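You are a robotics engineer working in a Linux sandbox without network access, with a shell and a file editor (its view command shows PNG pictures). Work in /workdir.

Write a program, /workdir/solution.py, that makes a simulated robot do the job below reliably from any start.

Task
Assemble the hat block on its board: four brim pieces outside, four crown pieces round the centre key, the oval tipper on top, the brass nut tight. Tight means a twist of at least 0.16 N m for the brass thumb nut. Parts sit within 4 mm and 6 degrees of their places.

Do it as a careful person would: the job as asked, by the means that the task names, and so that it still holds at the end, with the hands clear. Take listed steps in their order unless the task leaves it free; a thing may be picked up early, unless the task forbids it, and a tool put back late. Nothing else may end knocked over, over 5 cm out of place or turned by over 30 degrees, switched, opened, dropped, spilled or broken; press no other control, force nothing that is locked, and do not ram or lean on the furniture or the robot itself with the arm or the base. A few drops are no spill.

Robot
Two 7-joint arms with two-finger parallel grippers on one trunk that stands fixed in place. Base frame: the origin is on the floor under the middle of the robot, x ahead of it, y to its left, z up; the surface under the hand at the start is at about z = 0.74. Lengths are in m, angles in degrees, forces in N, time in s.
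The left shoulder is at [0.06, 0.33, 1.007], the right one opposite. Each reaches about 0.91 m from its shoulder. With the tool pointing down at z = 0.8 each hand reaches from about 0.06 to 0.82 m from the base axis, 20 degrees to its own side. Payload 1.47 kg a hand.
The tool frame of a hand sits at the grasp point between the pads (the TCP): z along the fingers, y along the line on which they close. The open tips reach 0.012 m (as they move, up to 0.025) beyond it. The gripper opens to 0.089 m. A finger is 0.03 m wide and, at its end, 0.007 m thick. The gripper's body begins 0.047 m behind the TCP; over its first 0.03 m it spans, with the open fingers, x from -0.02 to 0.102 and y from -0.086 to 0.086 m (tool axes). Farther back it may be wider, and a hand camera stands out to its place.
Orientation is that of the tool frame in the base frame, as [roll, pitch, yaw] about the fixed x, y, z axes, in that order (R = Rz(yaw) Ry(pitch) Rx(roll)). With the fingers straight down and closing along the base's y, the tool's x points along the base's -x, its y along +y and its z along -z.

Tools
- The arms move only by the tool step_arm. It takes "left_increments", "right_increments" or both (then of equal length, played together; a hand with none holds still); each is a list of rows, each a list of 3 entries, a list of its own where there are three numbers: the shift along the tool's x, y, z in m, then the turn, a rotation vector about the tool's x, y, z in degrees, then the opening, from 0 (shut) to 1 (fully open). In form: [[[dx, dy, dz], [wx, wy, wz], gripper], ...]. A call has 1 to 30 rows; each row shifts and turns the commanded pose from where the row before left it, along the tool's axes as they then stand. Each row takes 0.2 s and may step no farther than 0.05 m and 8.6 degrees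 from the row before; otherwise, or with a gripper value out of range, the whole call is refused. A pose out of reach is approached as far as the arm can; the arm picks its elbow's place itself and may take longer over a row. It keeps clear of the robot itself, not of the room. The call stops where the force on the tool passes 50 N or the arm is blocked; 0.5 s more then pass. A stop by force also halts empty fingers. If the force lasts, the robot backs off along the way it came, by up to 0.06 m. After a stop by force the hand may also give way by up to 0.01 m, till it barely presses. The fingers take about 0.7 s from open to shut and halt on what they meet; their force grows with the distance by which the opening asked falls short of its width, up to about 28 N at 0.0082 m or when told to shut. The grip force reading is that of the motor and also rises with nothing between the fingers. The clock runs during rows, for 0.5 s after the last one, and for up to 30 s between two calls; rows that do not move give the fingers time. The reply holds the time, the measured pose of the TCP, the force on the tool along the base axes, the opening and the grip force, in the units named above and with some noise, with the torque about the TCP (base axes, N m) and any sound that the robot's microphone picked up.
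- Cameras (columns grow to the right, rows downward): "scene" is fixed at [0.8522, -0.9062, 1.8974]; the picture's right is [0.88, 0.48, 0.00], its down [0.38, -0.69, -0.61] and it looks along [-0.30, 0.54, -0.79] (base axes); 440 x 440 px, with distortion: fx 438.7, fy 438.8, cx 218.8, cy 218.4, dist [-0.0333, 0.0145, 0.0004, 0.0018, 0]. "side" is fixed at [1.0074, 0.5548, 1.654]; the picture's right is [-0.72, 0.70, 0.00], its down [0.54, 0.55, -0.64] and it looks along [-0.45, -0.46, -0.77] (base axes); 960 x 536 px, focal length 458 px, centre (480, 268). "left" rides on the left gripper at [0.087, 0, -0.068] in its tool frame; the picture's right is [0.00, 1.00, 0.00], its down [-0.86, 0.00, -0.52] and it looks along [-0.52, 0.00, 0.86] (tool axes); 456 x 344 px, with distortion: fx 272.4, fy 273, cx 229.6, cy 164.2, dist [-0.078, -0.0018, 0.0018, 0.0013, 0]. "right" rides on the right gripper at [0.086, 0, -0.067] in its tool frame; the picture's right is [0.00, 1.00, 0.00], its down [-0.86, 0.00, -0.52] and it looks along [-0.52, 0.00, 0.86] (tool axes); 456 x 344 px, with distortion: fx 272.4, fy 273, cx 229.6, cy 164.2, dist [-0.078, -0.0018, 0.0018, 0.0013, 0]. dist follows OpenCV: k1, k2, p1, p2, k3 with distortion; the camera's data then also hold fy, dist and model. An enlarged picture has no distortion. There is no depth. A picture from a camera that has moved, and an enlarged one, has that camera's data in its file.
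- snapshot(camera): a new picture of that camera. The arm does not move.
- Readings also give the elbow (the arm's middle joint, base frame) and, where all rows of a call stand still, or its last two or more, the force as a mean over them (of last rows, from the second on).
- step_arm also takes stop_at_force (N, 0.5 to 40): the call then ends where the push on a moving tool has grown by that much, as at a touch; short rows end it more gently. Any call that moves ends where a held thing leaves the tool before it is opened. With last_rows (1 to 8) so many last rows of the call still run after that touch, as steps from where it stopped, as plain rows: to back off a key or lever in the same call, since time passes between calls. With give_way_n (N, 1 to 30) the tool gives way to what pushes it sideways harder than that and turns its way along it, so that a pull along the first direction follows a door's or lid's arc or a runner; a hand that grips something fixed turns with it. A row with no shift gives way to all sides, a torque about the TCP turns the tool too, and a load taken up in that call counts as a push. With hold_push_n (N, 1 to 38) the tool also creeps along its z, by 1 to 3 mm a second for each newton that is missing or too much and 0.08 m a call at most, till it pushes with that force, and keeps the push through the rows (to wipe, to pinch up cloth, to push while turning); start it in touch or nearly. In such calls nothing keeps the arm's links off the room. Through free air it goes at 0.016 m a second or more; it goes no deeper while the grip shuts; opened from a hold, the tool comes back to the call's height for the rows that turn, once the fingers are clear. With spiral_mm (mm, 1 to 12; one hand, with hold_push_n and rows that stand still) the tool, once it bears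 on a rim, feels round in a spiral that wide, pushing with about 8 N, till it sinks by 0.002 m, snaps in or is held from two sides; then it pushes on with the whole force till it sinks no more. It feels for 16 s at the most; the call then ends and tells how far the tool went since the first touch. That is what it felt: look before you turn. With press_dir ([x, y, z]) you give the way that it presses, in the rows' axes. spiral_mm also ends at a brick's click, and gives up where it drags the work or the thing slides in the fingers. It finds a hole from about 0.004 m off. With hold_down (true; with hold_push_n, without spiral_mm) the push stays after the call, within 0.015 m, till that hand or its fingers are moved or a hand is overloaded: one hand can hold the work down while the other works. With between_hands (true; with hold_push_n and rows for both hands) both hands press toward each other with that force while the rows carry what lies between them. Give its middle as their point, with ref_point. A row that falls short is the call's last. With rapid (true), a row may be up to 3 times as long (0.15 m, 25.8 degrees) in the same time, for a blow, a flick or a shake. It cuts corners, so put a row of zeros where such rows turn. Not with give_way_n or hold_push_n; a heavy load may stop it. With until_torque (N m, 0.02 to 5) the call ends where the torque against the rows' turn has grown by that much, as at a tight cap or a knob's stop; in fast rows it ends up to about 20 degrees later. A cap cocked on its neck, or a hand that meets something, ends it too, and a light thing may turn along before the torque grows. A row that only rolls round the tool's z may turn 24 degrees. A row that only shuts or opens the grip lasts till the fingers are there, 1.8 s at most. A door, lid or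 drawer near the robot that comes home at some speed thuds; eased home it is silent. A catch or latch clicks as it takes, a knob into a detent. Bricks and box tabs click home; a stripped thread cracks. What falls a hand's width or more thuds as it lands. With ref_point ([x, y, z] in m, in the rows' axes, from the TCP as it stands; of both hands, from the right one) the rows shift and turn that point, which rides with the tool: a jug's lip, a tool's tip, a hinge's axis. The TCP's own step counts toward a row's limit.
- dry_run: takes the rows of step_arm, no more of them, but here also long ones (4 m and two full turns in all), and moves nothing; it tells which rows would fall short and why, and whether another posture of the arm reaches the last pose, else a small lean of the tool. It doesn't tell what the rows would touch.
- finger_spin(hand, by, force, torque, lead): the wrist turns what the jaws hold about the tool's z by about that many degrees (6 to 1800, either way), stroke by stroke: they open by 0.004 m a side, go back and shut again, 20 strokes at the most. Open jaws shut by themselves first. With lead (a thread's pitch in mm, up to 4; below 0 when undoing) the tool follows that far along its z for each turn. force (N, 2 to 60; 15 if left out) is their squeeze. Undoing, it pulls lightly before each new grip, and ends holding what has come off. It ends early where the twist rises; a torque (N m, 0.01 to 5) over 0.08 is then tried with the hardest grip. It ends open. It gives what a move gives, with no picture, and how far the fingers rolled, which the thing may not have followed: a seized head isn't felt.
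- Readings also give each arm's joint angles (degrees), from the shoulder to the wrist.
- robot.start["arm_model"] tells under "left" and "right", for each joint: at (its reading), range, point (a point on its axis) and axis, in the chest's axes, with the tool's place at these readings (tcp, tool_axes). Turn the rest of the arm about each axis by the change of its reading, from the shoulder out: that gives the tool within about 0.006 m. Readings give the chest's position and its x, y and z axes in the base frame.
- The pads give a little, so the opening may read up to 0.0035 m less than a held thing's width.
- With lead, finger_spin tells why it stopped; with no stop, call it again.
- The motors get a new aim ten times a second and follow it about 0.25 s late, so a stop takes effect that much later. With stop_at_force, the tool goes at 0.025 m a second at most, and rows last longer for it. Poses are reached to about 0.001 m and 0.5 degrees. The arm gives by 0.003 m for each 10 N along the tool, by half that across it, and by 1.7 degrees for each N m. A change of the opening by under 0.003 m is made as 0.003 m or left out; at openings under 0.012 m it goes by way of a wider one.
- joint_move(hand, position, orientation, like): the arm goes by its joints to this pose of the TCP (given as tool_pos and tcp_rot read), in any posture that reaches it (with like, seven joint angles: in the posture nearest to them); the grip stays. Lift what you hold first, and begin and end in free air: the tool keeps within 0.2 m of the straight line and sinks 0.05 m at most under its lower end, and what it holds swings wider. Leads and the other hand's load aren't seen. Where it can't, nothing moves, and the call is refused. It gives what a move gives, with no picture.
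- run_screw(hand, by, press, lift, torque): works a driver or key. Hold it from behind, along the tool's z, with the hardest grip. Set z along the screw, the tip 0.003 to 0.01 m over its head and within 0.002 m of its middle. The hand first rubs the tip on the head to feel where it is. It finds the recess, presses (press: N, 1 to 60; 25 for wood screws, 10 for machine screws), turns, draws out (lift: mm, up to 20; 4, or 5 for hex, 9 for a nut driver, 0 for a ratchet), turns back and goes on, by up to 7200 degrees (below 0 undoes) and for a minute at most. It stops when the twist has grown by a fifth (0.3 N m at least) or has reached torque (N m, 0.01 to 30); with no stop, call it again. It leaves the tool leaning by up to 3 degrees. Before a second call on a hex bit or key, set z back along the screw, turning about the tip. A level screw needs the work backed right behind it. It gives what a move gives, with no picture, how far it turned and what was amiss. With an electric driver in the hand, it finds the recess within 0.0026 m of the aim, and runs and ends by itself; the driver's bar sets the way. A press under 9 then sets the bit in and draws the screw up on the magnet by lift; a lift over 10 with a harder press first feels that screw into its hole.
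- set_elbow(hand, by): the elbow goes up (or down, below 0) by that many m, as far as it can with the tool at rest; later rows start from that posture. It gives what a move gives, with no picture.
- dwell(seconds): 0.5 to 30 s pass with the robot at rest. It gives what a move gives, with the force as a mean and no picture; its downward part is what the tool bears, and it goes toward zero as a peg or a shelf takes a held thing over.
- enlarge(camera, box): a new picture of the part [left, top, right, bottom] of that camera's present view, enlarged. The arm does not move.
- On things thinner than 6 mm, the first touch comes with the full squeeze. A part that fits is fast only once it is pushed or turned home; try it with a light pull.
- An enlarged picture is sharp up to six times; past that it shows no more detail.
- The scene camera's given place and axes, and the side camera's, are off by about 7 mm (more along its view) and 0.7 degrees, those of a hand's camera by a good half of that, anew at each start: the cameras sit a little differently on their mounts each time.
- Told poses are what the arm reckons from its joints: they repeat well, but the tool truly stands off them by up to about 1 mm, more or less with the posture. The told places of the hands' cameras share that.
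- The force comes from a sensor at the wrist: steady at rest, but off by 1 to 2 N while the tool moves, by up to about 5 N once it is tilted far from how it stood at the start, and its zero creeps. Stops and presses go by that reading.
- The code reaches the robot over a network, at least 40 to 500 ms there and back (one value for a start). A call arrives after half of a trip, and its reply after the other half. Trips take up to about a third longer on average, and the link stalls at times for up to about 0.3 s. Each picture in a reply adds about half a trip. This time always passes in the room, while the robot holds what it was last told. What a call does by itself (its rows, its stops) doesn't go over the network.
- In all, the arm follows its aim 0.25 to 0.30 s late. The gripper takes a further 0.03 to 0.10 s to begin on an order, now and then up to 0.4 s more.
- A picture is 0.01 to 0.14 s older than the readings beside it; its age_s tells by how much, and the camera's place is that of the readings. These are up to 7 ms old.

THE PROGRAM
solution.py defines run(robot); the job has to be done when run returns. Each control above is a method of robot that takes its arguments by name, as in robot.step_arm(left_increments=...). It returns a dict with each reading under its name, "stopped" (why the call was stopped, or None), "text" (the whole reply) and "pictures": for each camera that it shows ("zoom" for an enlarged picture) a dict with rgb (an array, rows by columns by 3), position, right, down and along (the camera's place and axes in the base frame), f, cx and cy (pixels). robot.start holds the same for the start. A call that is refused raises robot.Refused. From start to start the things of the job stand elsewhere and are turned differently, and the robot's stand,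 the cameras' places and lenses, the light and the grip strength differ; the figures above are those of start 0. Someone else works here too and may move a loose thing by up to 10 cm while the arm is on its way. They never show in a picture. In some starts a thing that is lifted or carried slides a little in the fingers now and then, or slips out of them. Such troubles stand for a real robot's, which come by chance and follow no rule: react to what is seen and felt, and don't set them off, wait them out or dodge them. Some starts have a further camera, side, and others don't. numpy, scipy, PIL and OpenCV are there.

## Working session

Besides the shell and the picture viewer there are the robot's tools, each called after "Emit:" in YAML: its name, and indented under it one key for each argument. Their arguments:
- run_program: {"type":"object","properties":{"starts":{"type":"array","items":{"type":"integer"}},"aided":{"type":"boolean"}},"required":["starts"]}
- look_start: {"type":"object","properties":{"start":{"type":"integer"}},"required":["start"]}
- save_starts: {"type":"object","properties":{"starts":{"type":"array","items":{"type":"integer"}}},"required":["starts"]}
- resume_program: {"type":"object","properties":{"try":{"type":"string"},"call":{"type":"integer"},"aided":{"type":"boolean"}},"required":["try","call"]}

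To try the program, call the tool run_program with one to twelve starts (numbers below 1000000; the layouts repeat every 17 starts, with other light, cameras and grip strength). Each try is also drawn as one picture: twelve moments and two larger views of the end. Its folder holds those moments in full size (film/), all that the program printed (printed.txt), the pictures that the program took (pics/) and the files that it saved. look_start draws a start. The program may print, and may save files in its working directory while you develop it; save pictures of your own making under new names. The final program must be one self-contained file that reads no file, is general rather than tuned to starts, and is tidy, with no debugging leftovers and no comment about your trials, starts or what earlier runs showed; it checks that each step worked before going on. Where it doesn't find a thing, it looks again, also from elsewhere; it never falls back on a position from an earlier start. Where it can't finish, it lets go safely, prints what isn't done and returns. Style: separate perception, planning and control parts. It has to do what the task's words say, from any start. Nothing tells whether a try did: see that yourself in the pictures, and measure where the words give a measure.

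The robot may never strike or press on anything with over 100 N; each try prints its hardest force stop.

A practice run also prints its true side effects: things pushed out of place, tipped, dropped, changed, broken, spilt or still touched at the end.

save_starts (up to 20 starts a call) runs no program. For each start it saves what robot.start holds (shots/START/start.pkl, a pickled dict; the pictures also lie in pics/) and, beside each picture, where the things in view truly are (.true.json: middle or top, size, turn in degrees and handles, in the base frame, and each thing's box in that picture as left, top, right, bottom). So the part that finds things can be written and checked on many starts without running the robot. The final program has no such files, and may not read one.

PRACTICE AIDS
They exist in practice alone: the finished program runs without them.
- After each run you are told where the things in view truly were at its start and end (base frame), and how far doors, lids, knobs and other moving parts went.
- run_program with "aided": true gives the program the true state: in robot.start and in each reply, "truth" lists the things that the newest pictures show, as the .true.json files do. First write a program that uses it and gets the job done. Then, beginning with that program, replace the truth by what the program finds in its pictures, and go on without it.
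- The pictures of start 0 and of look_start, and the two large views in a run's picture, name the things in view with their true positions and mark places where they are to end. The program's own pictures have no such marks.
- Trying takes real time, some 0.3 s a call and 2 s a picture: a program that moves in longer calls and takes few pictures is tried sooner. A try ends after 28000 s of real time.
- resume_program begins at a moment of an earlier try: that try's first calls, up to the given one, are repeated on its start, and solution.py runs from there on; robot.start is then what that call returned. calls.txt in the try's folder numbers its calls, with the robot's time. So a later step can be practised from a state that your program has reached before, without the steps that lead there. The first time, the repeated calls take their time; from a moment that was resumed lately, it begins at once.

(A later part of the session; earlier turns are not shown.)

```bash
cd /workdir && ls -la . src dev runs && cat src/0_head.py src/1_geometry.py
```

```text
.:
total 2312
drwxr-xr-x  8 agent agent    4096 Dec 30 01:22 .
drwxr-xr-x 22 root  root     4096 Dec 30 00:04 ..
-rw-r--r--  1 agent agent   20354 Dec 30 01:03 all_truth.txt
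drwxr-xr-x  2 agent agent    4096 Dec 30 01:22 dev
-rw-r--r--  1 agent agent 1362846 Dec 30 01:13 m1.png
-rw-r--r--  1 agent agent  928000 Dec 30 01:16 m2.png
drwxr-xr-x  2 agent agent    4096 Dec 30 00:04 pics
drwxr-xr-x  7 agent agent    4096 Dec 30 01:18 runs
drwxr-xr-x 19 agent agent    4096 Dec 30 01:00 shots
-rw-r--r--  1 agent agent   16044 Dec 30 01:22 solution.py
drwxr-xr-x  2 agent agent    4096 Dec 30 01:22 src
drwxr-xr-x  3 agent agent    4096 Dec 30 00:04 start0

dev:
total 76
drwxr-xr-x 2 agent agent 4096 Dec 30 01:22 .
drwxr-xr-x 8 agent agent 4096 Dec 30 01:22 ..
-rw-r--r-- 1 agent agent 2765 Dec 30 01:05 base.py
-rw-r--r-- 1 agent agent 6820 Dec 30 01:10 fit0.py
-rw-r--r-- 1 agent agent 2264 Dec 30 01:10 g1.py
-rw-r--r-- 1 agent agent  737 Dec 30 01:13 g2.py
-rw-r--r-- 1 agent agent 1471 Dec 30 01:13 g3.py
-rw-r--r-- 1 agent agent 3529 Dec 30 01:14 g4.py
-rw-r--r-- 1 agent agent 1987 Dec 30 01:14 g5.py
-rw-r--r-- 1 agent agent 1337 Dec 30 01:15 g6.py
-rw-r--r-- 1 agent agent 2092 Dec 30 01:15 g7.py
-rw-r--r-- 1 agent agent  960 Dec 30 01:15 g8.py
-rw-r--r-- 1 agent agent 1469 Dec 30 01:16 g9.py
-rw-r--r-- 1 agent agent 2988 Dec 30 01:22 gather.py
-rw-r--r-- 1 agent agent  666 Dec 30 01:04 mont.py
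-rw-r--r-- 1 agent agent 1368 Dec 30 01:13 pb.pkl
-rw-r--r-- 1 agent agent 1684 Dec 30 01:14 pc.pkl
-rw-r--r-- 1 agent agent  732 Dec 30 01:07 pk.py

runs:
total 28
drwxr-xr-x 7 agent agent 4096 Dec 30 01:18 .
drwxr-xr-x 8 agent agent 4096 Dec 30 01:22 ..
drwxr-xr-x 3 agent agent 4096 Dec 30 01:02 002_start1
drwxr-xr-x 4 agent agent 4096 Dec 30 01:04 003_start0
drwxr-xr-x 4 agent agent 4096 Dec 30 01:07 004_start0
drwxr-xr-x 4 agent agent 4096 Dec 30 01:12 005_start0
drwxr-xr-x 4 agent agent 4096 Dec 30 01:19 006_start0

src:
total 28
drwxr-xr-x 2 agent agent  4096 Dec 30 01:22 .
drwxr-xr-x 8 agent agent  4096 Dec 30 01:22 ..
-rw-r--r-- 1 agent agent   737 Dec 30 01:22 0_head.py
-rw-r--r-- 1 agent agent 12319 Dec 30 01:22 1_geometry.py
"""Assembles the hat block: brim pieces, crown pieces, centre key, tipper and thumb nut.

The file has five parts: geometry (models of the things and of the gripper), perception
(finding and measuring them in pictures), planning (grips, paths and viewpoints), control
(moving the arms) and the job itself. Lengths are in metres and poses are 4x4 matrices.
"""
import itertools
from functools import lru_cache

import cv2
import numpy as np
from scipy.spatial import ConvexHull
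from scipy.spatial.transform import Rotation

MM = 0.001
DEG = np.pi / 180
UP = np.array([0.0, 0.0, 1.0])
HANDS = ("left", "right")
TABLE_Z = 0.74


class Trouble(Exception):
    """A step did not work; the scene has to be looked at again before going on."""


# ======================================================================================
# Geometry
# ======================================================================================

def unit(v):
    return v / np.maximum(np.linalg.norm(v, axis=-1, keepdims=True), 1e-12)


def wrap(angle):
    return (angle + np.pi) % (2 * np.pi) - np.pi


def make_pose(position=(0, 0, 0), turn=(0, 0, 0)):
    """The pose with this position and rotation vector."""
    pose = np.eye(4)
    pose[:3, :3] = cv2.Rodrigues(np.array(turn, float))[0]
    pose[:3, 3] = position
    return pose


def flat_pose(x, y, z, yaw):
    return make_pose((x, y, z), (0, 0, yaw))


def inverse(pose):
    result = np.eye(4)
    result[:3, :3] = pose[:3, :3].T
    result[:3, 3] = -pose[:3, :3].T @ pose[:3, 3]
    return result


def apply(pose, points):
    return np.asarray(points) @ pose[:3, :3].T + pose[:3, 3]


def shifted(pose, shift):
    return make_pose(shift) @ pose


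def turned(pose, turn, pivot):
    """The pose turned by a rotation vector (base axes) about a point."""
    return make_pose(pivot, turn) @ make_pose(-np.asarray(pivot)) @ pose


def turn_between(start, end):
    """The rotation vector, in base axes, that turns one pose's axes into the other's."""
    return Rotation.from_matrix(end[:3, :3] @ start[:3, :3].T).as_rotvec()


def pose_gap(first, second):
    """The distance and the angle between two poses."""
    return (np.linalg.norm(first[:3, 3] - second[:3, 3]),
            np.linalg.norm(turn_between(first, second)))


def yaw_of(pose):
    return np.arctan2(pose[1, 0], pose[0, 0])


def lean_of(pose):
    return np.arccos(np.clip(pose[2, 2], -1, 1))


def tool_pose(position, yaw, pitch=0.0, roll=0.0):
    """A downward tool with its camera side towards yaw; pitch swings the fingers that way."""
    return (make_pose(position, (0, 0, yaw)) @ make_pose(turn=(np.pi, 0, 0))
            @ make_pose(turn=(0, pitch, 0)) @ make_pose(turn=(roll, 0, 0)))


def oval(a, b, count=72, span=None, power=2.0):
    """Points on a (super)ellipse, all round or over a span of its parameter."""
    t = np.linspace(*span, count) if span else np.arange(count) * 2 * np.pi / count
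    c, s = np.cos(t), np.sin(t)
    return np.c_[a * np.sign(c) * abs(c) ** (2 / power), b * np.sign(s) * abs(s) ** (2 / power)]


def rectangle(a, b):
    return np.array([[a, b], [-a, b], [-a, -b], [a, -b]], float)


def level(outline, z):
    """An outline given in millimetres, as points in metres at that height."""
    return np.c_[outline, np.full(len(outline), z)] * MM


def loft(rings, below=-UP, above=UP):
    """The edges of a surface through closed rings: both ends and both neighbouring normals."""
    here = np.array(rings)
    ahead = np.roll(here, -1, axis=1)
    sides = unit(np.cross(ahead[1:] - here[:-1], here[1:] - ahead[:-1]))
    size = (1,) + here.shape[1:]
    faces = np.concatenate([np.broadcast_to(below, size), sides, np.broadcast_to(above, size)])
    round_edges = np.stack([here, ahead, faces[:-1], faces[1:]], axis=2)
    up_edges = np.stack([here[:-1], here[1:], sides, np.roll(sides, 1, axis=1)], axis=2)
    return np.r_[round_edges.reshape(-1, 4, 3), up_edges.reshape(-1, 4, 3)]


class Solid:
    """A union of convex hulls, for clearances and lines of sight."""

    def __init__(self, clouds, spacing=4 * MM):
        hulls = [ConvexHull(np.reshape(cloud, (-1, 3))) for cloud in clouds]
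        self.planes = [np.unique(hull.equations.round(6), axis=0) for hull in hulls]
        self.corners = [hull.points[hull.vertices] for hull in hulls]
        self.vertices = np.concatenate(self.corners)
        self.low, self.high = self.vertices.min(axis=0), self.vertices.max(axis=0)
        self.middle = (self.low + self.high) / 2
        self.radius = np.linalg.norm(self.vertices - self.middle, axis=1).max()
        self.skin = self._skin(hulls, spacing)

    @staticmethod
    def _skin(hulls, spacing):
        points = [hull.points[hull.vertices] for hull in hulls]
        for triangle in (t for hull in hulls for t in hull.points[hull.simplices]):
            count = int(np.ptp(triangle, axis=0).max() / spacing * 1.5) + 1
            i, j = np.triu_indices(count + 1)
            points.append(np.c_[i, j - i, count - j] @ triangle / count)
        points = np.concatenate(points)
        return points[np.unique(np.round(points / spacing), axis=0, return_index=True)[1]]

    def distance(self, points):
        """How far the points are outside at least; negative inside."""
        return np.min([(points @ p[:, :3].T + p[:, 3]).max(axis=1) for p in self.planes], axis=0)

    def hides(self, points, eye, grow):
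        """Which points the solid, grown by a margin, hides from the eye."""
        hidden = np.zeros(len(points), bool)
        rays = points - eye
        miss = np.linalg.norm(np.cross(unit(rays), self.middle - eye), axis=1)
        near = np.flatnonzero(miss < self.radius + max(grow, 0))
        for planes in self.planes if len(near) else ():
            speed = rays[near] @ planes[:, :3].T
            speed[speed == 0] = 1e-12
            crossing = (grow - planes[:, :3] @ eye - planes[:, 3]) / speed
            enters = np.where(speed < 0, crossing, 0).max(axis=1)
            leaves = np.where(speed > 0, crossing, 1).min(axis=1)
            hidden[near] |= np.maximum(enters, 0) < np.minimum(leaves, 1)
        return hidden


class Shape(Solid):
    """A kind of thing. Its frame is at the middle of its underside, turned as on the board."""

    def __init__(self, name, colour, edges, clouds, seat=(0, 0, 0), crease=35 * DEG):
        super().__init__(clouds)
        self.name, self.colour, self.edges = name, colour, edges
        self.creased = (edges[:, 2] * edges[:, 3]).sum(axis=1) < np.cos(crease)
        along = edges[:, 1] - edges[:, 0]
        self.seat = np.array(seat) * MM
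        self.lengths = np.linalg.norm(along, axis=1)
        self.height = self.high[2]


FLOOR, LIP_TOP, SPINDLE_TOP = 20.3, 27.3, 154.0
CROWN_PROFILE = ((0, 1.0), (25, 0.998), (50, 0.99), (70, 0.961), (84, 0.901), (94, 0.802), (100, 0.66))
BRIM_INNER, BRIM_WIDTH = np.array([102.6, 86.6]), 49.9


def board_shape():
    def lip(a, b, width):
        profile = ((width, FLOOR), (width, LIP_TOP - 1), (width - 1, LIP_TOP), (1, LIP_TOP),
                   (0, LIP_TOP - 1), (0, FLOOR))
        rings = [level(oval(a + out, b + out, 96), z) for out, z in profile]
        return loft(rings, below=UP)[:96 * len(rings)]

    def rod(*profile):
        return [level(oval(radius, radius, 24), z) for radius, z in profile]

    spindle = rod((4, FLOOR + 8), (4, SPINDLE_TOP - 1), (3, SPINDLE_TOP))
    edges = np.r_[lip(153.55, 137.55, 4.25)[96:], lip(98, 82, 3.55), loft(spindle)[24:]]
    plate = [level(oval(158.5, 142.5, 32), z) for z in (0, FLOOR)]
    return Shape("board", "dark", edges, [plate, spindle])


def brim_shape(name, span, seat):
    def rings(count):
        def band(inset, z):
            outer = oval(*(BRIM_INNER + BRIM_WIDTH - inset), count, span)
            inner = oval(*(BRIM_INNER + inset), count, span)
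            return level(np.r_[outer, inner[::-1]] - seat, z)
        return np.array([band(0, 0), band(0, 20), band(3, 23)])

    count = int((span[1] - span[0]) / (14 * DEG)) + 2
    coarse = rings(count)
    clouds = [coarse[:, [i, i + 1, -1 - i, -2 - i]] for i in range(count - 1)]
    return Shape(name, "red", loft(rings(25)), clouds, (*seat, FLOOR))


def crown_shape(name, outline, seat):
    def rings(count):
        return [level(outline(97 * s, 81 * s, count) - seat, z) for z, s in CROWN_PROFILE]
    return Shape(name, "wood", loft(rings(25)), [rings(11)], (*seat, FLOOR))


def long_crown_outline(a, b, count):
    end = np.arcsin(27.5 / b)
    return oval(a, b, count, (end, np.pi - end))


def short_crown_outline(a, b, count):
    end = np.arcsin(27 / b)
    return np.r_[oval(a, b, count // 2, (-end, end)), [[30.5, 27], [30.5, -27]]]


def key_shape():
    body = [level(rectangle(30, 27), z) for z in (0, 100)]
    tenon = [level(rectangle(14.8, 10.8), z) for z in (100, 117)]
    bore = loft([level(oval(4.6, 4.6, 24), z) for z in (117, 110)], below=UP)[:24]
    edges = np.r_[loft(body), loft(tenon, below=UP), bore]
    return Shape("centre key", "wood", edges, [body, tenon], (0, 0, FLOOR))


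def tipper_shape():
    def rings(count):
        profile = ((0, 0), (0, 12.5), (1.8, 17.5), (5.8, 20.9))
        return [level(oval(62 - inset, 26 - inset, count, power=2.66), z) for inset, z in profile]
    slot = loft([level(rectangle(15.6, 11.6), z) for z in (20.9, 0)], below=UP)[:4]
    return Shape("tipper", "red", np.r_[loft(rings(72)), slot], [rings(20)], (0, 0, FLOOR + 100), 28 * DEG)


def nut_shape():
    def rings(count):
        profile = ((18.6, 0), (18.6, 17.5), (16.4, 20.3))
        return [level(oval(radius, radius, count), z) for radius, z in profile]
    return Shape("thumb nut", "brass", loft(rings(48)), [rings(16)], (0, 0, FLOOR + 121))


def hat_shape():
    brim = [level(oval(132, 132, 20), z) for z in (0, 16)]
    crown = [level(oval(97, 97, 20), z) for z in (0, 106)]
    return Shape("hat", "purple", loft(brim), [brim, crown])


BOARD = board_shape()
LONG_BRIM = brim_shape("long brim piece", (34.02 * DEG, 145.98 * DEG), (0, 100))
SHORT_BRIM = brim_shape("short brim piece", (-33.48 * DEG, 33.48 * DEG), (120, 0))
SHORT_CROWN = crown_shape("short crown piece", short_crown_outline, (62, 0))
LONG_CROWN = crown_shape("long crown piece", long_crown_outline, (0, 51))
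KEY = key_shape()
TIPPER = tipper_shape()
NUT = nut_shape()
HAT = hat_shape()
PARTS = (LONG_BRIM, LONG_BRIM, SHORT_BRIM, SHORT_BRIM, SHORT_CROWN, SHORT_CROWN,
         LONG_CROWN, LONG_CROWN, KEY, TIPPER, NUT)

FULL_GAP = 0.089
PAD_HALF_WIDTH = 0.015
CAMERA_IN_TOOL = np.array([0.087, 0.0, -0.068])
CAMERA_LEAN = 31.1 * DEG


def tip_reach(gap):
    """How far the fingertips stand beyond the TCP; they swing forward as they shut."""
    return np.sqrt(0.055 ** 2 - (gap / 2 - 0.009) ** 2) - 0.03004


def gripper_solid(gap):
    return _gripper_solid(round(gap / (2 * MM)) * 2)


@lru_cache(maxsize=None)
def _gripper_solid(gap):
    def slab(*points):
        return np.array([(s * x, y, z) for x, y, z in points for s in (1, -1)]) * MM

    pad, tip = gap / 2, tip_reach(gap * MM) / MM
    bend = (73 + 0.38 * (gap - 55), -53 - 0.2 * (gap - 55))
    pivot = [(7, pad + 31, tip - 56), (7, pad + 22, tip - 66)]
    finger = slab((15.3, pad, tip), (15.3, pad + 7.5, tip), (9.5, pad + 13.5, tip - 9),
                  (15.3, pad, tip - 39), (15.3, pad + 7.5, tip - 39), *pivot)
    inner_link = slab((14.5, pad + 5, tip - 40), (14.5, pad + 16.5, tip - 42), (14.5, 18, -60), (14.5, 32, -60))
    outer_link = slab(*pivot, (7, *bend), (7, 50, -80))
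    palm = np.r_[level(oval(19, 47, 16, power=4), -47), level(oval(22, 52.5, 16, power=4), -56),
                 level(oval(37, 50, 16, power=3), -150)]
    wrist = [level(oval(48, 56, 12), z) for z in (-150, -260)]
    box = [level(rectangle(13, 16) - (42, 0), z) for z in (-79, -122)]
    camera = np.r_[level(rectangle(6, 14) + (96, 0), -62), level(rectangle(19, 14) + (91, 0), -75),
                   level(rectangle(19, 14) + (91, 0), -102)]
    stalk = slab((8, 84, -86), (8, 90, -98), (8, 30, -116), (8, 30, -132))[:, [1, 0, 2]]
    jaws = [part * (1, side, 1) for part in (finger, inner_link, outer_link) for side in (1, -1)]
    solid = Solid(jaws + [palm, wrist, box, camera, stalk], spacing=3 * MM)
    solid.skin = solid.skin[solid.skin[:, 2] > -0.125]
    return solid


class Thing:
    """A thing in the scene, at its last measured pose."""

    def __init__(self, shape, pose):
        self.shape, self.pose = shape, pose

    @property
    def middle(self):
        return apply(self.pose, self.shape.middle)

    def distance(self, points, limit=0.03):
        """The least distance of any of the points from the thing, up to a limit."""
        local = apply(inverse(self.pose), points)
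        near = ((local > self.shape.low - limit) & (local < self.shape.high + limit)).all(axis=1)
        return min(limit, self.shape.distance(local[near]).min()) if near.any() else limit

    def hides(self, points, eye, grow):
        to_local = inverse(self.pose)
        return self.shape.hides(apply(to_local, points), apply(to_local, eye), grow)
```

```bash
cd /workdir && cat dev/gather.py && cat dev/fit0.py && cat dev/base.py dev/mont.py dev/pk.py
```

```text
import pickle
SHOULDER = {"left": np.array([0.06, 0.33, 1.007]), "right": np.array([0.06, -0.33, 1.007])}
UPPER_ARM, FOREARM, WRIST_OFFSET, TOOL_LENGTH = 0.2977, 0.3512, 0.076, 0.247
def wrist_of(hand, pose):
    axis = pose[:3, 2]
    flange = pose[:3, 3] - TOOL_LENGTH * axis
    out = flange - SHOULDER[hand] - 0.2 * UP
    out = unit(out - (out @ axis) * axis)
    twist = np.arctan2(np.cross(pose[:3, 0], out) @ axis, out @ pose[:3, 0])
    return flange - WRIST_OFFSET * out, twist
def posture(hand, pose):
    wrist, twist = wrist_of(hand, pose)
    span = wrist - SHOULDER[hand]
    length = np.clip(np.linalg.norm(span), 0.14, 0.648)
    heading = np.arctan2(span[1], span[0])
    elbow = np.arccos((UPPER_ARM**2 + FOREARM**2 - length**2) / (2 * UPPER_ARM * FOREARM))
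    lift = np.arccos((UPPER_ARM**2 + length**2 - FOREARM**2) / (2 * UPPER_ARM * length))
    shoulder = np.arctan2(np.hypot(*span[:2]), span[2]) - lift - 10.2 * DEG
    bend = 202.9 * DEG - elbow
    lean = np.arctan2(pose[:2, 2] @ unit(span[:2]), -pose[2, 2])
    side = 1 if hand == "left" else -1
    return np.array([-side * heading, shoulder, 0, bend, 0, np.pi - shoulder - bend + lean, side * twist]) / DEG
def view_pose(target, dist, yaw, pitch):
    P = tool_pose((0,0,0), yaw, pitch)
    along = P[:3,:3] @ [-np.sin(CAMERA_LEAN),0,np.cos(CAMERA_LEAN)]
    P[:3,3] = np.array(target) - dist*along - P[:3,:3]@CAMERA_IN_TOOL
    return P
def run(robot):
    data=[('start',robot.start)]
    def go(h,P):
        like=posture(h,P)
        try: r=robot.joint_move(hand=h,position=P[:3,3].tolist(),orientation=Rotation.from_matrix(P[:3,:3]).as_euler('xyz',degrees=True).tolist(),like=like.tolist())
        except robot.Refused as e: print('REFUSED',h,P[:3,3].round(3),like.round(),e); return None
        print(h,P[:3,3].round(3),like.round(),r[h+'_joint angles'],r['time'],r['stopped'])
        return r
    b=[t for t in robot.start['truth'] if t['name']=='block board'][0]['centre']
    park={h:tool_pose((0.27,0.58*s,1.1),s*50*DEG) for h,s in(('left',1),('right',-1))}
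    go('right',park['right'])
    for h,s,views in(('left',1,[(.36,.48,70),(.68,.52,-30),(.68,.22,30),(.42,.10,-70)]),('right',-1,[(.34,-.50,70),(.66,-.48,-30),(.66,-.13,30),(.34,-.08,-70)])):
        for x,y,psi in views:
            az=np.arctan2(y-SHOULDER[h][1],x-.06)
            r=go(h,view_pose((x,y,.74),.46,az+s*psi*DEG,CAMERA_LEAN))
            if r: data.append(('survey',h,r,robot.snapshot(camera=h)))
        az=np.arctan2(b[1]-SHOULDER[h][1],b[0]-.06)
        for psi,pitch,d in((-150,0,.42),(0,31,.31),(120,10,.37)):
            r=go(h,view_pose((b[0],b[1],.76),d,az+s*psi*DEG,pitch*DEG))
            if r: data.append(('board',h,r,robot.snapshot(camera=h)))
        r=go(h,park[h])
    data.append(('fixed','scene',r,robot.snapshot(camera='scene')))
    if 'side' in robot.start['pictures']: data.append(('fixed','side',r,robot.snapshot(camera='side')))
    pickle.dump(data,open('data.pkl','wb'))
    print('-'*2600)
import numpy as np, cv2, pickle, glob, sys
from scipy.spatial.transform import Rotation as Rot
from scipy.optimize import least_squares
from PIL import Image
def unit(v): return v/np.maximum(np.linalg.norm(v,axis=-1,keepdims=True),1e-12)
def ring(xy,z): return np.c_[xy,np.full(len(xy),z)]
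def loft(rings,first=(0,0,-1),last=(0,0,1)):
    P=np.array(rings); Q=np.roll(P,-1,1)
    n=unit(np.cross(Q[1:]-P[:-1],P[1:]-Q[:-1]))
    K,N,_=P.shape
    nn=np.concatenate([np.broadcast_to(first,(1,N,3)),n,np.broadcast_to(last,(1,N,3))])
    A=np.r_[P.reshape(-1,3),P[:-1].reshape(-1,3)]; B=np.r_[Q.reshape(-1,3),P[1:].reshape(-1,3)]
    n1=np.r_[nn[:-1].reshape(-1,3),n.reshape(-1,3)]; n2=np.r_[nn[1:].reshape(-1,3),np.roll(n,1,1).reshape(-1,3)]
    return np.stack([A,B,n1,n2],1)
def ell(a,b,n=72,t0=0,t1=None,e=2):
    t=np.linspace(0,2*np.pi,n,endpoint=False) if t1 is None else np.linspace(t0,t1,n)
    c,s=np.cos(t),np.sin(t)
    return np.c_[a*np.sign(c)*abs(c)**(2/e),b*np.sign(s)*abs(s)**(2/e)]
def rect(a,b): return np.array([[a,b],[-a,b],[-a,-b],[a,-b]])
class Cam:
    def __init__(s,p):
        s.c0=np.array(p['position']); R=np.array([p['right'],p['down'],p['along']]).T
        u,_,v=np.linalg.svd(R); s.R0=u@v; s.f=np.array([p['f'],p.get('fy',p['f'])]); s.pp=np.array([p['cx'],p['cy']]); s.dist=p.get('dist')
        s.rgb=p['rgb']; s.img=cv2.GaussianBlur(np.log(p['rgb'].astype(np.float32)+12),(0,0),0.8); s.set(np.zeros(9))
    def set(s,d,e=None):
        s.c=s.c0+s.R0@d[:3]; s.R=s.R0@Rot.from_rotvec(d[3:6]).as_matrix(); s.k=1+d[6]; s.off=d[7:9]
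        if e is not None: s.c=s.c+e[:3]; s.R=s.R@Rot.from_rotvec(e[3:]).as_matrix()
    def proj(s,P):
        q=(P-s.c)@s.R; x=q[:,:2]/q[:,2:]
        if s.dist is not None:
            k1,k2,p1,p2,_=s.dist; r=(x**2).sum(1); a,b=x.T
            x=x*(1+k1*r+k2*r*r)[:,None]+np.c_[2*p1*a*b+p2*(r+2*a*a),p1*(r+2*b*b)+2*p2*a*b]
        return x*s.f*s.k+s.pp+s.off
def place(E,pose):
    R=Rot.from_euler('z',pose[3]).as_matrix(); W=E@R.T; W[:,:2]+=pose[:3]; return W
def samples(W,cam,step=5,occ=None,crease=22):
    v=cam.c-(W[:,0]+W[:,1])/2; v=unit(v); d1=(W[:,2]*v).sum(1); d2=(W[:,3]*v).sum(1)
    sharp=(W[:,2]*W[:,3]).sum(1)<np.cos(np.radians(crease))
    ok=((d1>0)!=(d2>0))|(sharp&((d1>0)|(d2>0)))
    idx=np.nonzero(ok)[0]; L=np.linalg.norm(cam.proj(W[idx,0])-cam.proj(W[idx,1]),axis=1)
    idx=idx[(L>0.5)&(L<3000)];L=L[(L>0.5)&(L<3000)]
    cum=np.r_[0,np.cumsum(L)]; at=np.arange(step/2,cum[-1],step); k=np.searchsorted(cum,at)-1
    i=idx[k]; t=(at-cum[k])/L[k]
    P=W[i,0]+(W[i,1]-W[i,0])*t[:,None]; uv=cam.proj(P); T=unit(cam.proj(P+(W[i,1]-W[i,0])*1e-3)-uv)
    h,w=cam.img.shape[:2]; m=(uv[:,0]>4)&(uv[:,0]<w-5)&(uv[:,1]>4)&(uv[:,1]<h-5)
    if occ is not None: m&=~occ(P,cam.c)
    return i[m],t[m],uv[m],T[m]
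def search(cam,uv,T,rng):
    N=np.c_[T[:,1],-T[:,0]]; s=np.arange(-rng-1,rng+1.01,0.5)
    prof=0
    for a in(-2,0,2):
        X=(uv[:,None]+s[None,:,None]*N[:,None]+a*T[:,None]).astype(np.float32)
        prof=prof+cv2.remap(cam.img,X[...,0],X[...,1],cv2.INTER_LINEAR,borderMode=cv2.BORDER_REPLICATE)/3
    prof=np.sqrt(np.exp(prof))/5
    g=np.linalg.norm(prof[:,2:]-prof[:,:-2],axis=2); s=s[1:-1]
    pk=(g[:,1:-1]>=g[:,:-2])&(g[:,1:-1]>g[:,2:])&(g[:,1:-1]>0.03)
    sc=np.where(pk,np.minimum(g[:,1:-1],0.2)**.7*np.exp(-.5*(s[1:-1]/(rng*.5))**2),0); k=sc.argmax(1); r=np.arange(len(k))
    ok=sc[r,k]>0; a,b,c=g[r,k],g[r,k+1],g[r,k+2]
    off=s[k+1]+0.25*(a-c)/np.minimum(a-2*b+c,-1e-9)
    return ok,uv+off[:,None]*N,N
def draw(cam,W,occ=None,sc=2):
    im=cv2.resize(cam.rgb,None,fx=sc,fy=sc,interpolation=cv2.INTER_CUBIC)
    _,_,uv,_=samples(W,cam,4,occ)
    for u in uv: cv2.circle(im,tuple(np.round(((u+.5)*sc-.5)*8).astype(int)),6,(0,255,255),-1,cv2.LINE_AA,3)
    return im
def load(run,tag): return Cam(list(pickle.load(open(f'{run}/{tag}.pkl','rb'))['pictures'].values())[0])
def grid(ims,cols,out):
    h=max(i.shape[0] for i in ims);w=max(i.shape[1] for i in ims); G=np.zeros((h*((len(ims)+cols-1)//cols),w*cols,3),np.uint8)
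    for k,i in enumerate(ims): G[k//cols*h:k//cols*h+i.shape[0],k%cols*w:k%cols*w+i.shape[1]]=i
    Image.fromarray(G).save(out)
def tri(cams,uvs):
    A=np.zeros((3,3));b=np.zeros(3)
    for c,uv in zip(cams,uvs):
        d=unit(c.R@np.r_[(np.array(uv)-c.pp-c.off)/c.f/c.k,1]); M=np.eye(3)-np.outer(d,d);A+=M;b+=M@c.c
    return np.linalg.solve(A,b)
def bundle(par,free,objs,views,ranges,prior={},verbose=True):
    """par: dict name->value; objs: name->(builder(par)->E, pose(par), occluder); views: list of (cam,[obj names])"""
    keys=list(free); 
    def apply(x,wob):
        p=dict(par); p.update(zip(keys,x))
        d=np.array([p['cx'],p['cy'],p['cz'],p['rx'],p['ry'],p['rz'],p['k'],p['ou'],p['ov']])*[1e-3,1e-3,1e-3,1e-3,1e-3,1e-3,1e-3,1,1]
        for j,(c,_) in enumerate(views): c.set(d,np.r_[wob[j]*1e-3,0,0,0])
        return p,{n:place(o[0](p)*np.array([1e-3,1e-3,1,1])[:,None],np.array(o[1](p))*[1e-3,1e-3,1e-3,np.pi/180]) for n,o in objs.items()}
    x=np.array([par[k] for k in keys],float); wob=np.zeros((len(views),3)); nk=len(keys)
    for rng in ranges:
        p,W=apply(x,wob); cor=[]
        for j,(c,names) in enumerate(views):
            for n in names:
                i,t,uv,T=samples(W[n],c,5,objs[n][2](p) if objs[n][2] else None)
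                if len(i)==0: continue
                r=max(2.5,rng*1e-3*c.f[0]/np.linalg.norm(W[n][i,0]-c.c,axis=1).mean())
                ok,q,N=search(c,uv,T,r); cor.append((j,n,i[ok],t[ok],q[ok],N[ok],r))
        def res(x,wob):
            p,W=apply(x,wob); out=[]
            for j,n,i,t,q,N,r in cor:
                w=W[n]; P=w[i,0]+(w[i,1]-w[i,0])*t[:,None]; out.append(((views[j][0].proj(P)-q)*N).sum(1))
            return np.concatenate(out)
        sc=np.concatenate([np.full(len(c[2]),c[6]) for c in cor]); vj=np.concatenate([np.full(len(c[2]),c[0]) for c in cor])
        r0=res(x,wob); J=np.zeros((len(r0),nk+wob.size))
        for k in range(nk):
            y=x.copy(); y[k]+=1e-3; J[:,k]=(res(y,wob)-r0)/1e-3
        for a in range(3):
            w2=wob.copy(); w2[:,a]+=1e-3; J[np.arange(len(r0)),nk+vj*3+a]=(res(x,w2)-r0)/1e-3
        dx=np.zeros(J.shape[1]); pw=np.r_[[1/prior.get(k,3.0)**2 for k in keys],np.full(wob.size,1/0.08**2)]
        cur=np.r_[np.zeros(nk),wob.ravel()]
        for it in range(8):
            r=r0+J@dx; w=1/(1+(r/(sc*.22))**2)**2/(sc*.3)**2
            dx=-np.linalg.solve(J.T@(J*w[:,None])+np.diag(pw),J.T@(w*r0)+pw*cur)
        x=x+dx[:nk]; wob=wob+dx[nk:].reshape(-1,3)
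    p,W=apply(x,wob); r=res(x,wob)
    if verbose: print('n',len(r),'med',np.median(abs(r)).round(3),'inl',(abs(r)<1).mean().round(3),'wob',wob.std(0).round(2),abs(wob).max().round(2)); print({k:round(float(p[k]),2) for k in keys})
    return p,W
CAM0=dict(cx=0,cy=0,cz=0,rx=0,ry=0,rz=0,k=0,ou=0,ov=0)
import numpy as np, cv2, pickle, time, os
from scipy.spatial.transform import Rotation as Rot

def rpy2R(rpy): return Rot.from_euler('xyz', rpy, degrees=True).as_matrix()
def Rz(d): return Rot.from_euler('z', d, degrees=True).as_matrix()
DOWN = np.diag([-1., 1., -1.])
def tool_R(yaw, tilt=0.0):
    # tilt>0: the fingers lean towards the camera's side (camera looks straighter down)
    return Rz(yaw) @ DOWN @ Rot.from_euler('y', tilt, degrees=True).as_matrix()

class Ex:
    def __init__(s, robot):
        s.r = robot; s.last = robot.start; s.grip = {'left':1., 'right':1.}; s.n=0; s.log=[]
        s.cmd = {h: s.pose(h) for h in ('left','right')}
    def pose(s, h): return np.array(s.last[h+'_tool_pos']), rpy2R(s.last[h+'_tcp_rot'])
    def rows(s, h, p, R, g=None, step=0.04, ang=8.0):
        p0, R0 = s.pose(h); p=np.array(p,float)
        g = s.grip[h] if g is None else g
        rv = Rot.from_matrix(R0.T@R).as_rotvec()
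        n = max(1, int(np.ceil(max(np.linalg.norm(p-p0)/step, np.degrees(np.linalg.norm(rv))/ang))))
        out=[]; Rc=R0
        for i in range(n):
            out.append([(Rc.T@(p-p0)/n).tolist(), np.degrees(rv/n).tolist(), g])
            Rc = Rc@Rot.from_rotvec(rv/n).as_matrix()
        s.grip[h]=g
        return out
    def move(s, h, p, R, g=None, step=0.04, ang=8.0, **kw):
        rows = s.rows(h,p,R,g,step,ang)
        while rows:
            t=time.time()
            s.last = s.r.step_arm(**{h+'_increments': rows[:30]}, **kw); rows=rows[30:]
            if s.last['stopped']: print('STOP', s.last['stopped']); break
        pp,RR=s.pose(h)
        print('move',h,np.round(p,4),'err',np.round((pp-p)*1000,1),round(np.degrees(Rot.from_matrix(RR.T@R).magnitude()),2),'t',s.last['time'],'pics',list(s.last.get('pictures',{})),'q',s.last[h+'_joint angles'])
        return s.last
    def save(s, rep, tag):
        pickle.dump(rep, open(f'{tag}.pkl','wb'))
    def snap(s, cam, tag):
        rep = s.r.snapshot(camera=cam); s.save(rep, tag); return rep
    def zoom(s, cam, box, tag):
        rep = s.r.enlarge(camera=cam, box=[int(b) for b in box]); s.save(rep, tag); return rep
    def look(s, h, target, dist, yaw, tilt):
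        R = tool_R(yaw, tilt)
        cam = np.array(target) - dist * (R@np.array([-0.517,0,0.856]))
        return s.move(h, cam - R@np.array([0.087,0,-0.068]), R)
    def project(s, h, P):
        p,R = s.pose(h); c = p+R@np.array([0.087,0,-0.068])
        ax = R@np.array([[0,1,0],[-0.856,0,-0.517],[-0.517,0,0.856]]).T
        q=(np.atleast_2d(P)-c)@ax
        return q[:,:2]/q[:,2:]*272+[229.6,164.2], q[:,2]
    def shoot(s,h,P,rad,tag):
        uv,d=s.project(h,P); r=rad/d[0]*272; u,v=uv[0]
        box=[max(0,u-r*1.3),max(0,v-r),min(456,u+r*1.3),min(344,v+r)]
        s.zoom(h,box,tag)
import sys
from PIL import Image, ImageDraw
def mont(files,out,cols=3,scale=1.0,label=True):
    ims=[Image.open(f).convert('RGB') for f in files]
    w=max(i.width for i in ims); h=max(i.height for i in ims)
    w=int(w*scale);h=int(h*scale)
    rows=(len(ims)+cols-1)//cols
    W=Image.new('RGB',(w*cols,h*rows))
    for k,i in enumerate(ims):
        i=i.resize((int(i.width*scale),int(i.height*scale)),Image.BICUBIC)
        if label: ImageDraw.Draw(i).text((3,3),files[k].split('/')[-1],fill=(255,255,0))
        W.paste(i,((k%cols)*w,(k//cols)*h))
    W.save(out)
if __name__=='__main__':
    mont(sys.argv[4:],sys.argv[1],int(sys.argv[2]),float(sys.argv[3]))
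import sys,pickle,glob
from PIL import Image, ImageDraw
def load(f):
    r=pickle.load(open(f,'rb')); return list(r['pictures'].values())[0]
def mont(run,tags,out,cols,scale=1.0):
    ims=[Image.fromarray(load(f'{run}/{t}.pkl')['rgb']) for t in tags]
    w=int(max(i.width for i in ims)*scale); h=int(max(i.height for i in ims)*scale)
    W=Image.new('RGB',(w*cols,h*((len(ims)+cols-1)//cols)))
    for k,i in enumerate(ims):
        i=i.resize((int(i.width*scale),int(i.height*scale)),Image.BICUBIC)
        ImageDraw.Draw(i).text((3,3),tags[k],fill=(255,255,0))
        W.paste(i,((k%cols)*w,(k//cols)*h))
    W.save(out)
if __name__=='__main__':
    mont(sys.argv[1],sys.argv[5:],sys.argv[2],int(sys.argv[3]),float(sys.argv[4]))
```

Emit:
run_program:
  starts: [0,1,2,5,6,8,10,11,13,37]
  aided: true

```text
start 0: the program ran to its end; ended at 71 s after 33 calls; force stops 0; side effects: none; picture: runs/007_start0/film.png
truly, at the start (base frame, m): block board middle [0.48, 0.046, 0.817], turned -90.0 degrees; long brim piece middle [0.367, 0.357, 0.751], turned -91.0 degrees; long brim piece middle [0.491, 0.375, 0.751], turned 95.0 degrees; short brim piece middle [0.781, 0.25, 0.751], turned -97.0 degrees; short brim piece middle [0.753, 0.477, 0.751], turned -47.0 degrees; short crown piece middle [0.412, -0.235, 0.79], turned -83.0 degrees; short crown piece middle [0.35, -0.347, 0.79], turned 151.0 degrees; long crown piece middle [0.556, -0.203, 0.79], turned -13.0 degrees; long crown piece middle [0.631, -0.454, 0.79], turned 15.0 degrees; centre key block middle [0.332, -0.469, 0.798], turned -177.0 degrees; oval tipper middle [0.335, -0.199, 0.75], turned 90.0 degrees; brass thumb nut middle [0.43, -0.391, 0.75], turned -8.0 degrees; blocked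 hat middle [0.81, 0.05, 0.792], turned -90.0 degrees
truly, at the end (base frame, m): block board middle [0.48, 0.046, 0.817], turned -90.0 degrees; long brim piece middle [0.367, 0.357, 0.751], turned -91.0 degrees; long brim piece middle [0.491, 0.375, 0.751], turned 95.0 degrees; short brim piece middle [0.781, 0.25, 0.751], turned -97.0 degrees; short brim piece middle [0.753, 0.477, 0.751], turned -47.0 degrees; short crown piece middle [0.412, -0.235, 0.79], turned -83.0 degrees; short crown piece middle [0.35, -0.347, 0.79], turned 151.0 degrees; long crown piece middle [0.556, -0.203, 0.79], turned -13.0 degrees; long crown piece middle [0.631, -0.454, 0.79], turned 15.0 degrees; centre key block middle [0.332, -0.469, 0.798], turned -177.0 degrees; oval tipper middle [0.335, -0.199, 0.75], turned 90.0 degrees; brass thumb nut middle [0.43, -0.391, 0.75], turned -8.0 degrees
-------------------------------------------------------------------------------------------------------------------------------------------------------------------------------------------------------------------------------------------------------------------------------------------------------------------------------------------------------------------------------------------------------------------------------------------------------------------------------------------------------------------------------------------------------------------------------------------------------------------------------------------------------------------------------------------------------------------------------------------------------------------------------------------------------------------------------------------------------------------------------------------------------------------------------------------------------------------------------------------------------------------------------------------------------------------------------------------------------------------------------------------------------------------------------------------------------------------------------------------------------------------------------------------------------------------------------------------------------------------------------------------------------------------------------------------------------------------------------------------------------------------------------------------------------------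--------------------------------------------------------------------------------------------------------------------------------------------------------------------------------------------------------------------------------------------------------------------------------------------------------------------------------------------------------------------------------------------------------------------------------------------------------------------------------------------------------------------------------------------------------------------------------------------------------------------------------------------------------------------------------------------------------------------------------------------------------------------------------------------------------------------------------------------------------------------------------------------------------------------------------------------------------------------------------------------------------------------------------------

start 1: the program ran to its end; ended at 61 s after 33 calls; force stops 0; side effects: none; picture: runs/007_start1/film.png
truly, at the start (base frame, m): block board middle [0.537, 0.072, 0.817], turned -87.0 degrees; long brim piece middle [0.38, 0.411, 0.751], turned -87.0 degrees; long brim piece middle [0.53, 0.398, 0.751], turned -84.0 degrees; short brim piece middle [0.69, 0.338, 0.751], turned -116.0 degrees; short brim piece middle [0.72, 0.555, 0.751], turned 172.0 degrees; short crown piece middle [0.456, -0.488, 0.79], turned 149.0 degrees; short crown piece middle [0.54, -0.208, 0.79], turned -86.0 degrees; long crown piece middle [0.687, -0.191, 0.79], turned 7.0 degrees; long crown piece middle [0.696, -0.292, 0.79], turned -174.0 degrees; centre key block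 middle [0.62, -0.445, 0.798], turned 161.0 degrees; oval tipper middle [0.399, -0.225, 0.75], turned -91.0 degrees; brass thumb nut middle [0.47, -0.293, 0.75], turned 175.0 degrees
truly, at the end (base frame, m): block board middle [0.537, 0.072, 0.817], turned -87.0 degrees; long brim piece middle [0.38, 0.411, 0.751], turned -87.0 degrees; long brim piece middle [0.53, 0.398, 0.751], turned -84.0 degrees; short brim piece middle [0.69, 0.338, 0.751], turned -116.0 degrees; short brim piece middle [0.72, 0.555, 0.751], turned 172.0 degrees; short crown piece middle [0.456, -0.488, 0.79], turned 149.0 degrees; short crown piece middle [0.54, -0.208, 0.79], turned -86.0 degrees; long crown piece middle [0.687, -0.191, 0.79], turned 7.0 degrees; long crown piece middle [0.696, -0.292, 0.79], turned -174.0 degrees; centre key block middle [0.62, -0.445, 0.798], turned 161.0 degrees; oval tipper middle [0.399, -0.225, 0.75], turned -91.0 degrees; brass thumb nut middle [0.47, -0.293, 0.75], turned 175.0 degrees
----------------------------------------------------------------------------------------------------------------------------------------------------------------------------------------------------------------------------------------------------------------------------------------------------------------------------------------------------------------------------------------------------------------------------------------------------------------------------------------------------------------------------------------------------------------------------------------------------------------------------------------------------------------------------------------------------------------------------------------------------------------------------------------------------------------------------------------------------------------------------------------------------------------------------------------------------------------------------------------------------------------------------------------------------------------------------------------------------------------------------------------------------------------------------------------------------------------------------------------------------------------------------------------------------------------------------------------------------------------------------------------------------------------------------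-----------------------------------------------------------------------------------------------------------------------------------------------------------------------------------------------------------------------------------------------------------------------------------------------------------------------------------------------------------------------------------------------------------------------------------------------------------------------------------------------------------------------------------------------------------------------------------------------------------------------------------------------------------------------------------------------------------------------------------------------------------------------------------------------------------------------------------------------------------------------------------------------------------------------------------------------------------------------------------------------------------------------------------------------------------------------------------------------------------------------------------------------------------------------

start 2: the program ran to its end; ended at 61 s after 33 calls; force stops 0; side effects: none; picture: runs/007_start2/film.png
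truly, at the start (base frame, m): block board middle [0.43, 0.086, 0.817], turned -91.0 degrees; long brim piece middle [0.31, 0.443, 0.751], turned -92.0 degrees; long brim piece middle [0.459, 0.399, 0.751], turned -96.0 degrees; short brim piece middle [0.667, 0.335, 0.751], turned -97.0 degrees; short brim piece middle [0.634, 0.556, 0.751], turned 147.0 degrees; short crown piece middle [0.466, -0.162, 0.79], turned 121.0 degrees; short crown piece middle [0.55, -0.414, 0.79], turned -130.0 degrees; long crown piece middle [0.713, -0.141, 0.79], turned -119.0 degrees; long crown piece middle [0.501, -0.295, 0.79], turned -166.0 degrees; centre key block middle [0.35, -0.411, 0.798], turned 177.0 degrees; oval tipper middle [0.251, -0.262, 0.75], turned -69.0 degrees; brass thumb nut middle [0.333, -0.204, 0.75], turned 86.0 degrees; blocked hat middle [0.76, 0.1, 0.792], turned -90.0 degrees
truly, at the end (base frame, m): block board middle [0.43, 0.086, 0.817], turned -91.0 degrees; long brim piece middle [0.31, 0.443, 0.751], turned -92.0 degrees; long brim piece middle [0.459, 0.399, 0.751], turned -96.0 degrees; short brim piece middle [0.667, 0.335, 0.751], turned -97.0 degrees; short brim piece middle [0.634, 0.556, 0.751], turned 147.0 degrees; short crown piece middle [0.466, -0.162, 0.79], turned 121.0 degrees; short crown piece middle [0.55, -0.414, 0.79], turned -130.0 degrees; long crown piece middle [0.713, -0.141, 0.79], turned -119.0 degrees; long crown piece middle [0.501, -0.295, 0.79], turned -166.0 degrees; centre key block middle [0.35, -0.411, 0.798], turned 177.0 degrees; oval tipper middle [0.251, -0.262, 0.75], turned -69.0 degrees; brass thumb nut middle [0.333, -0.204, 0.75], turned 86.0 degrees
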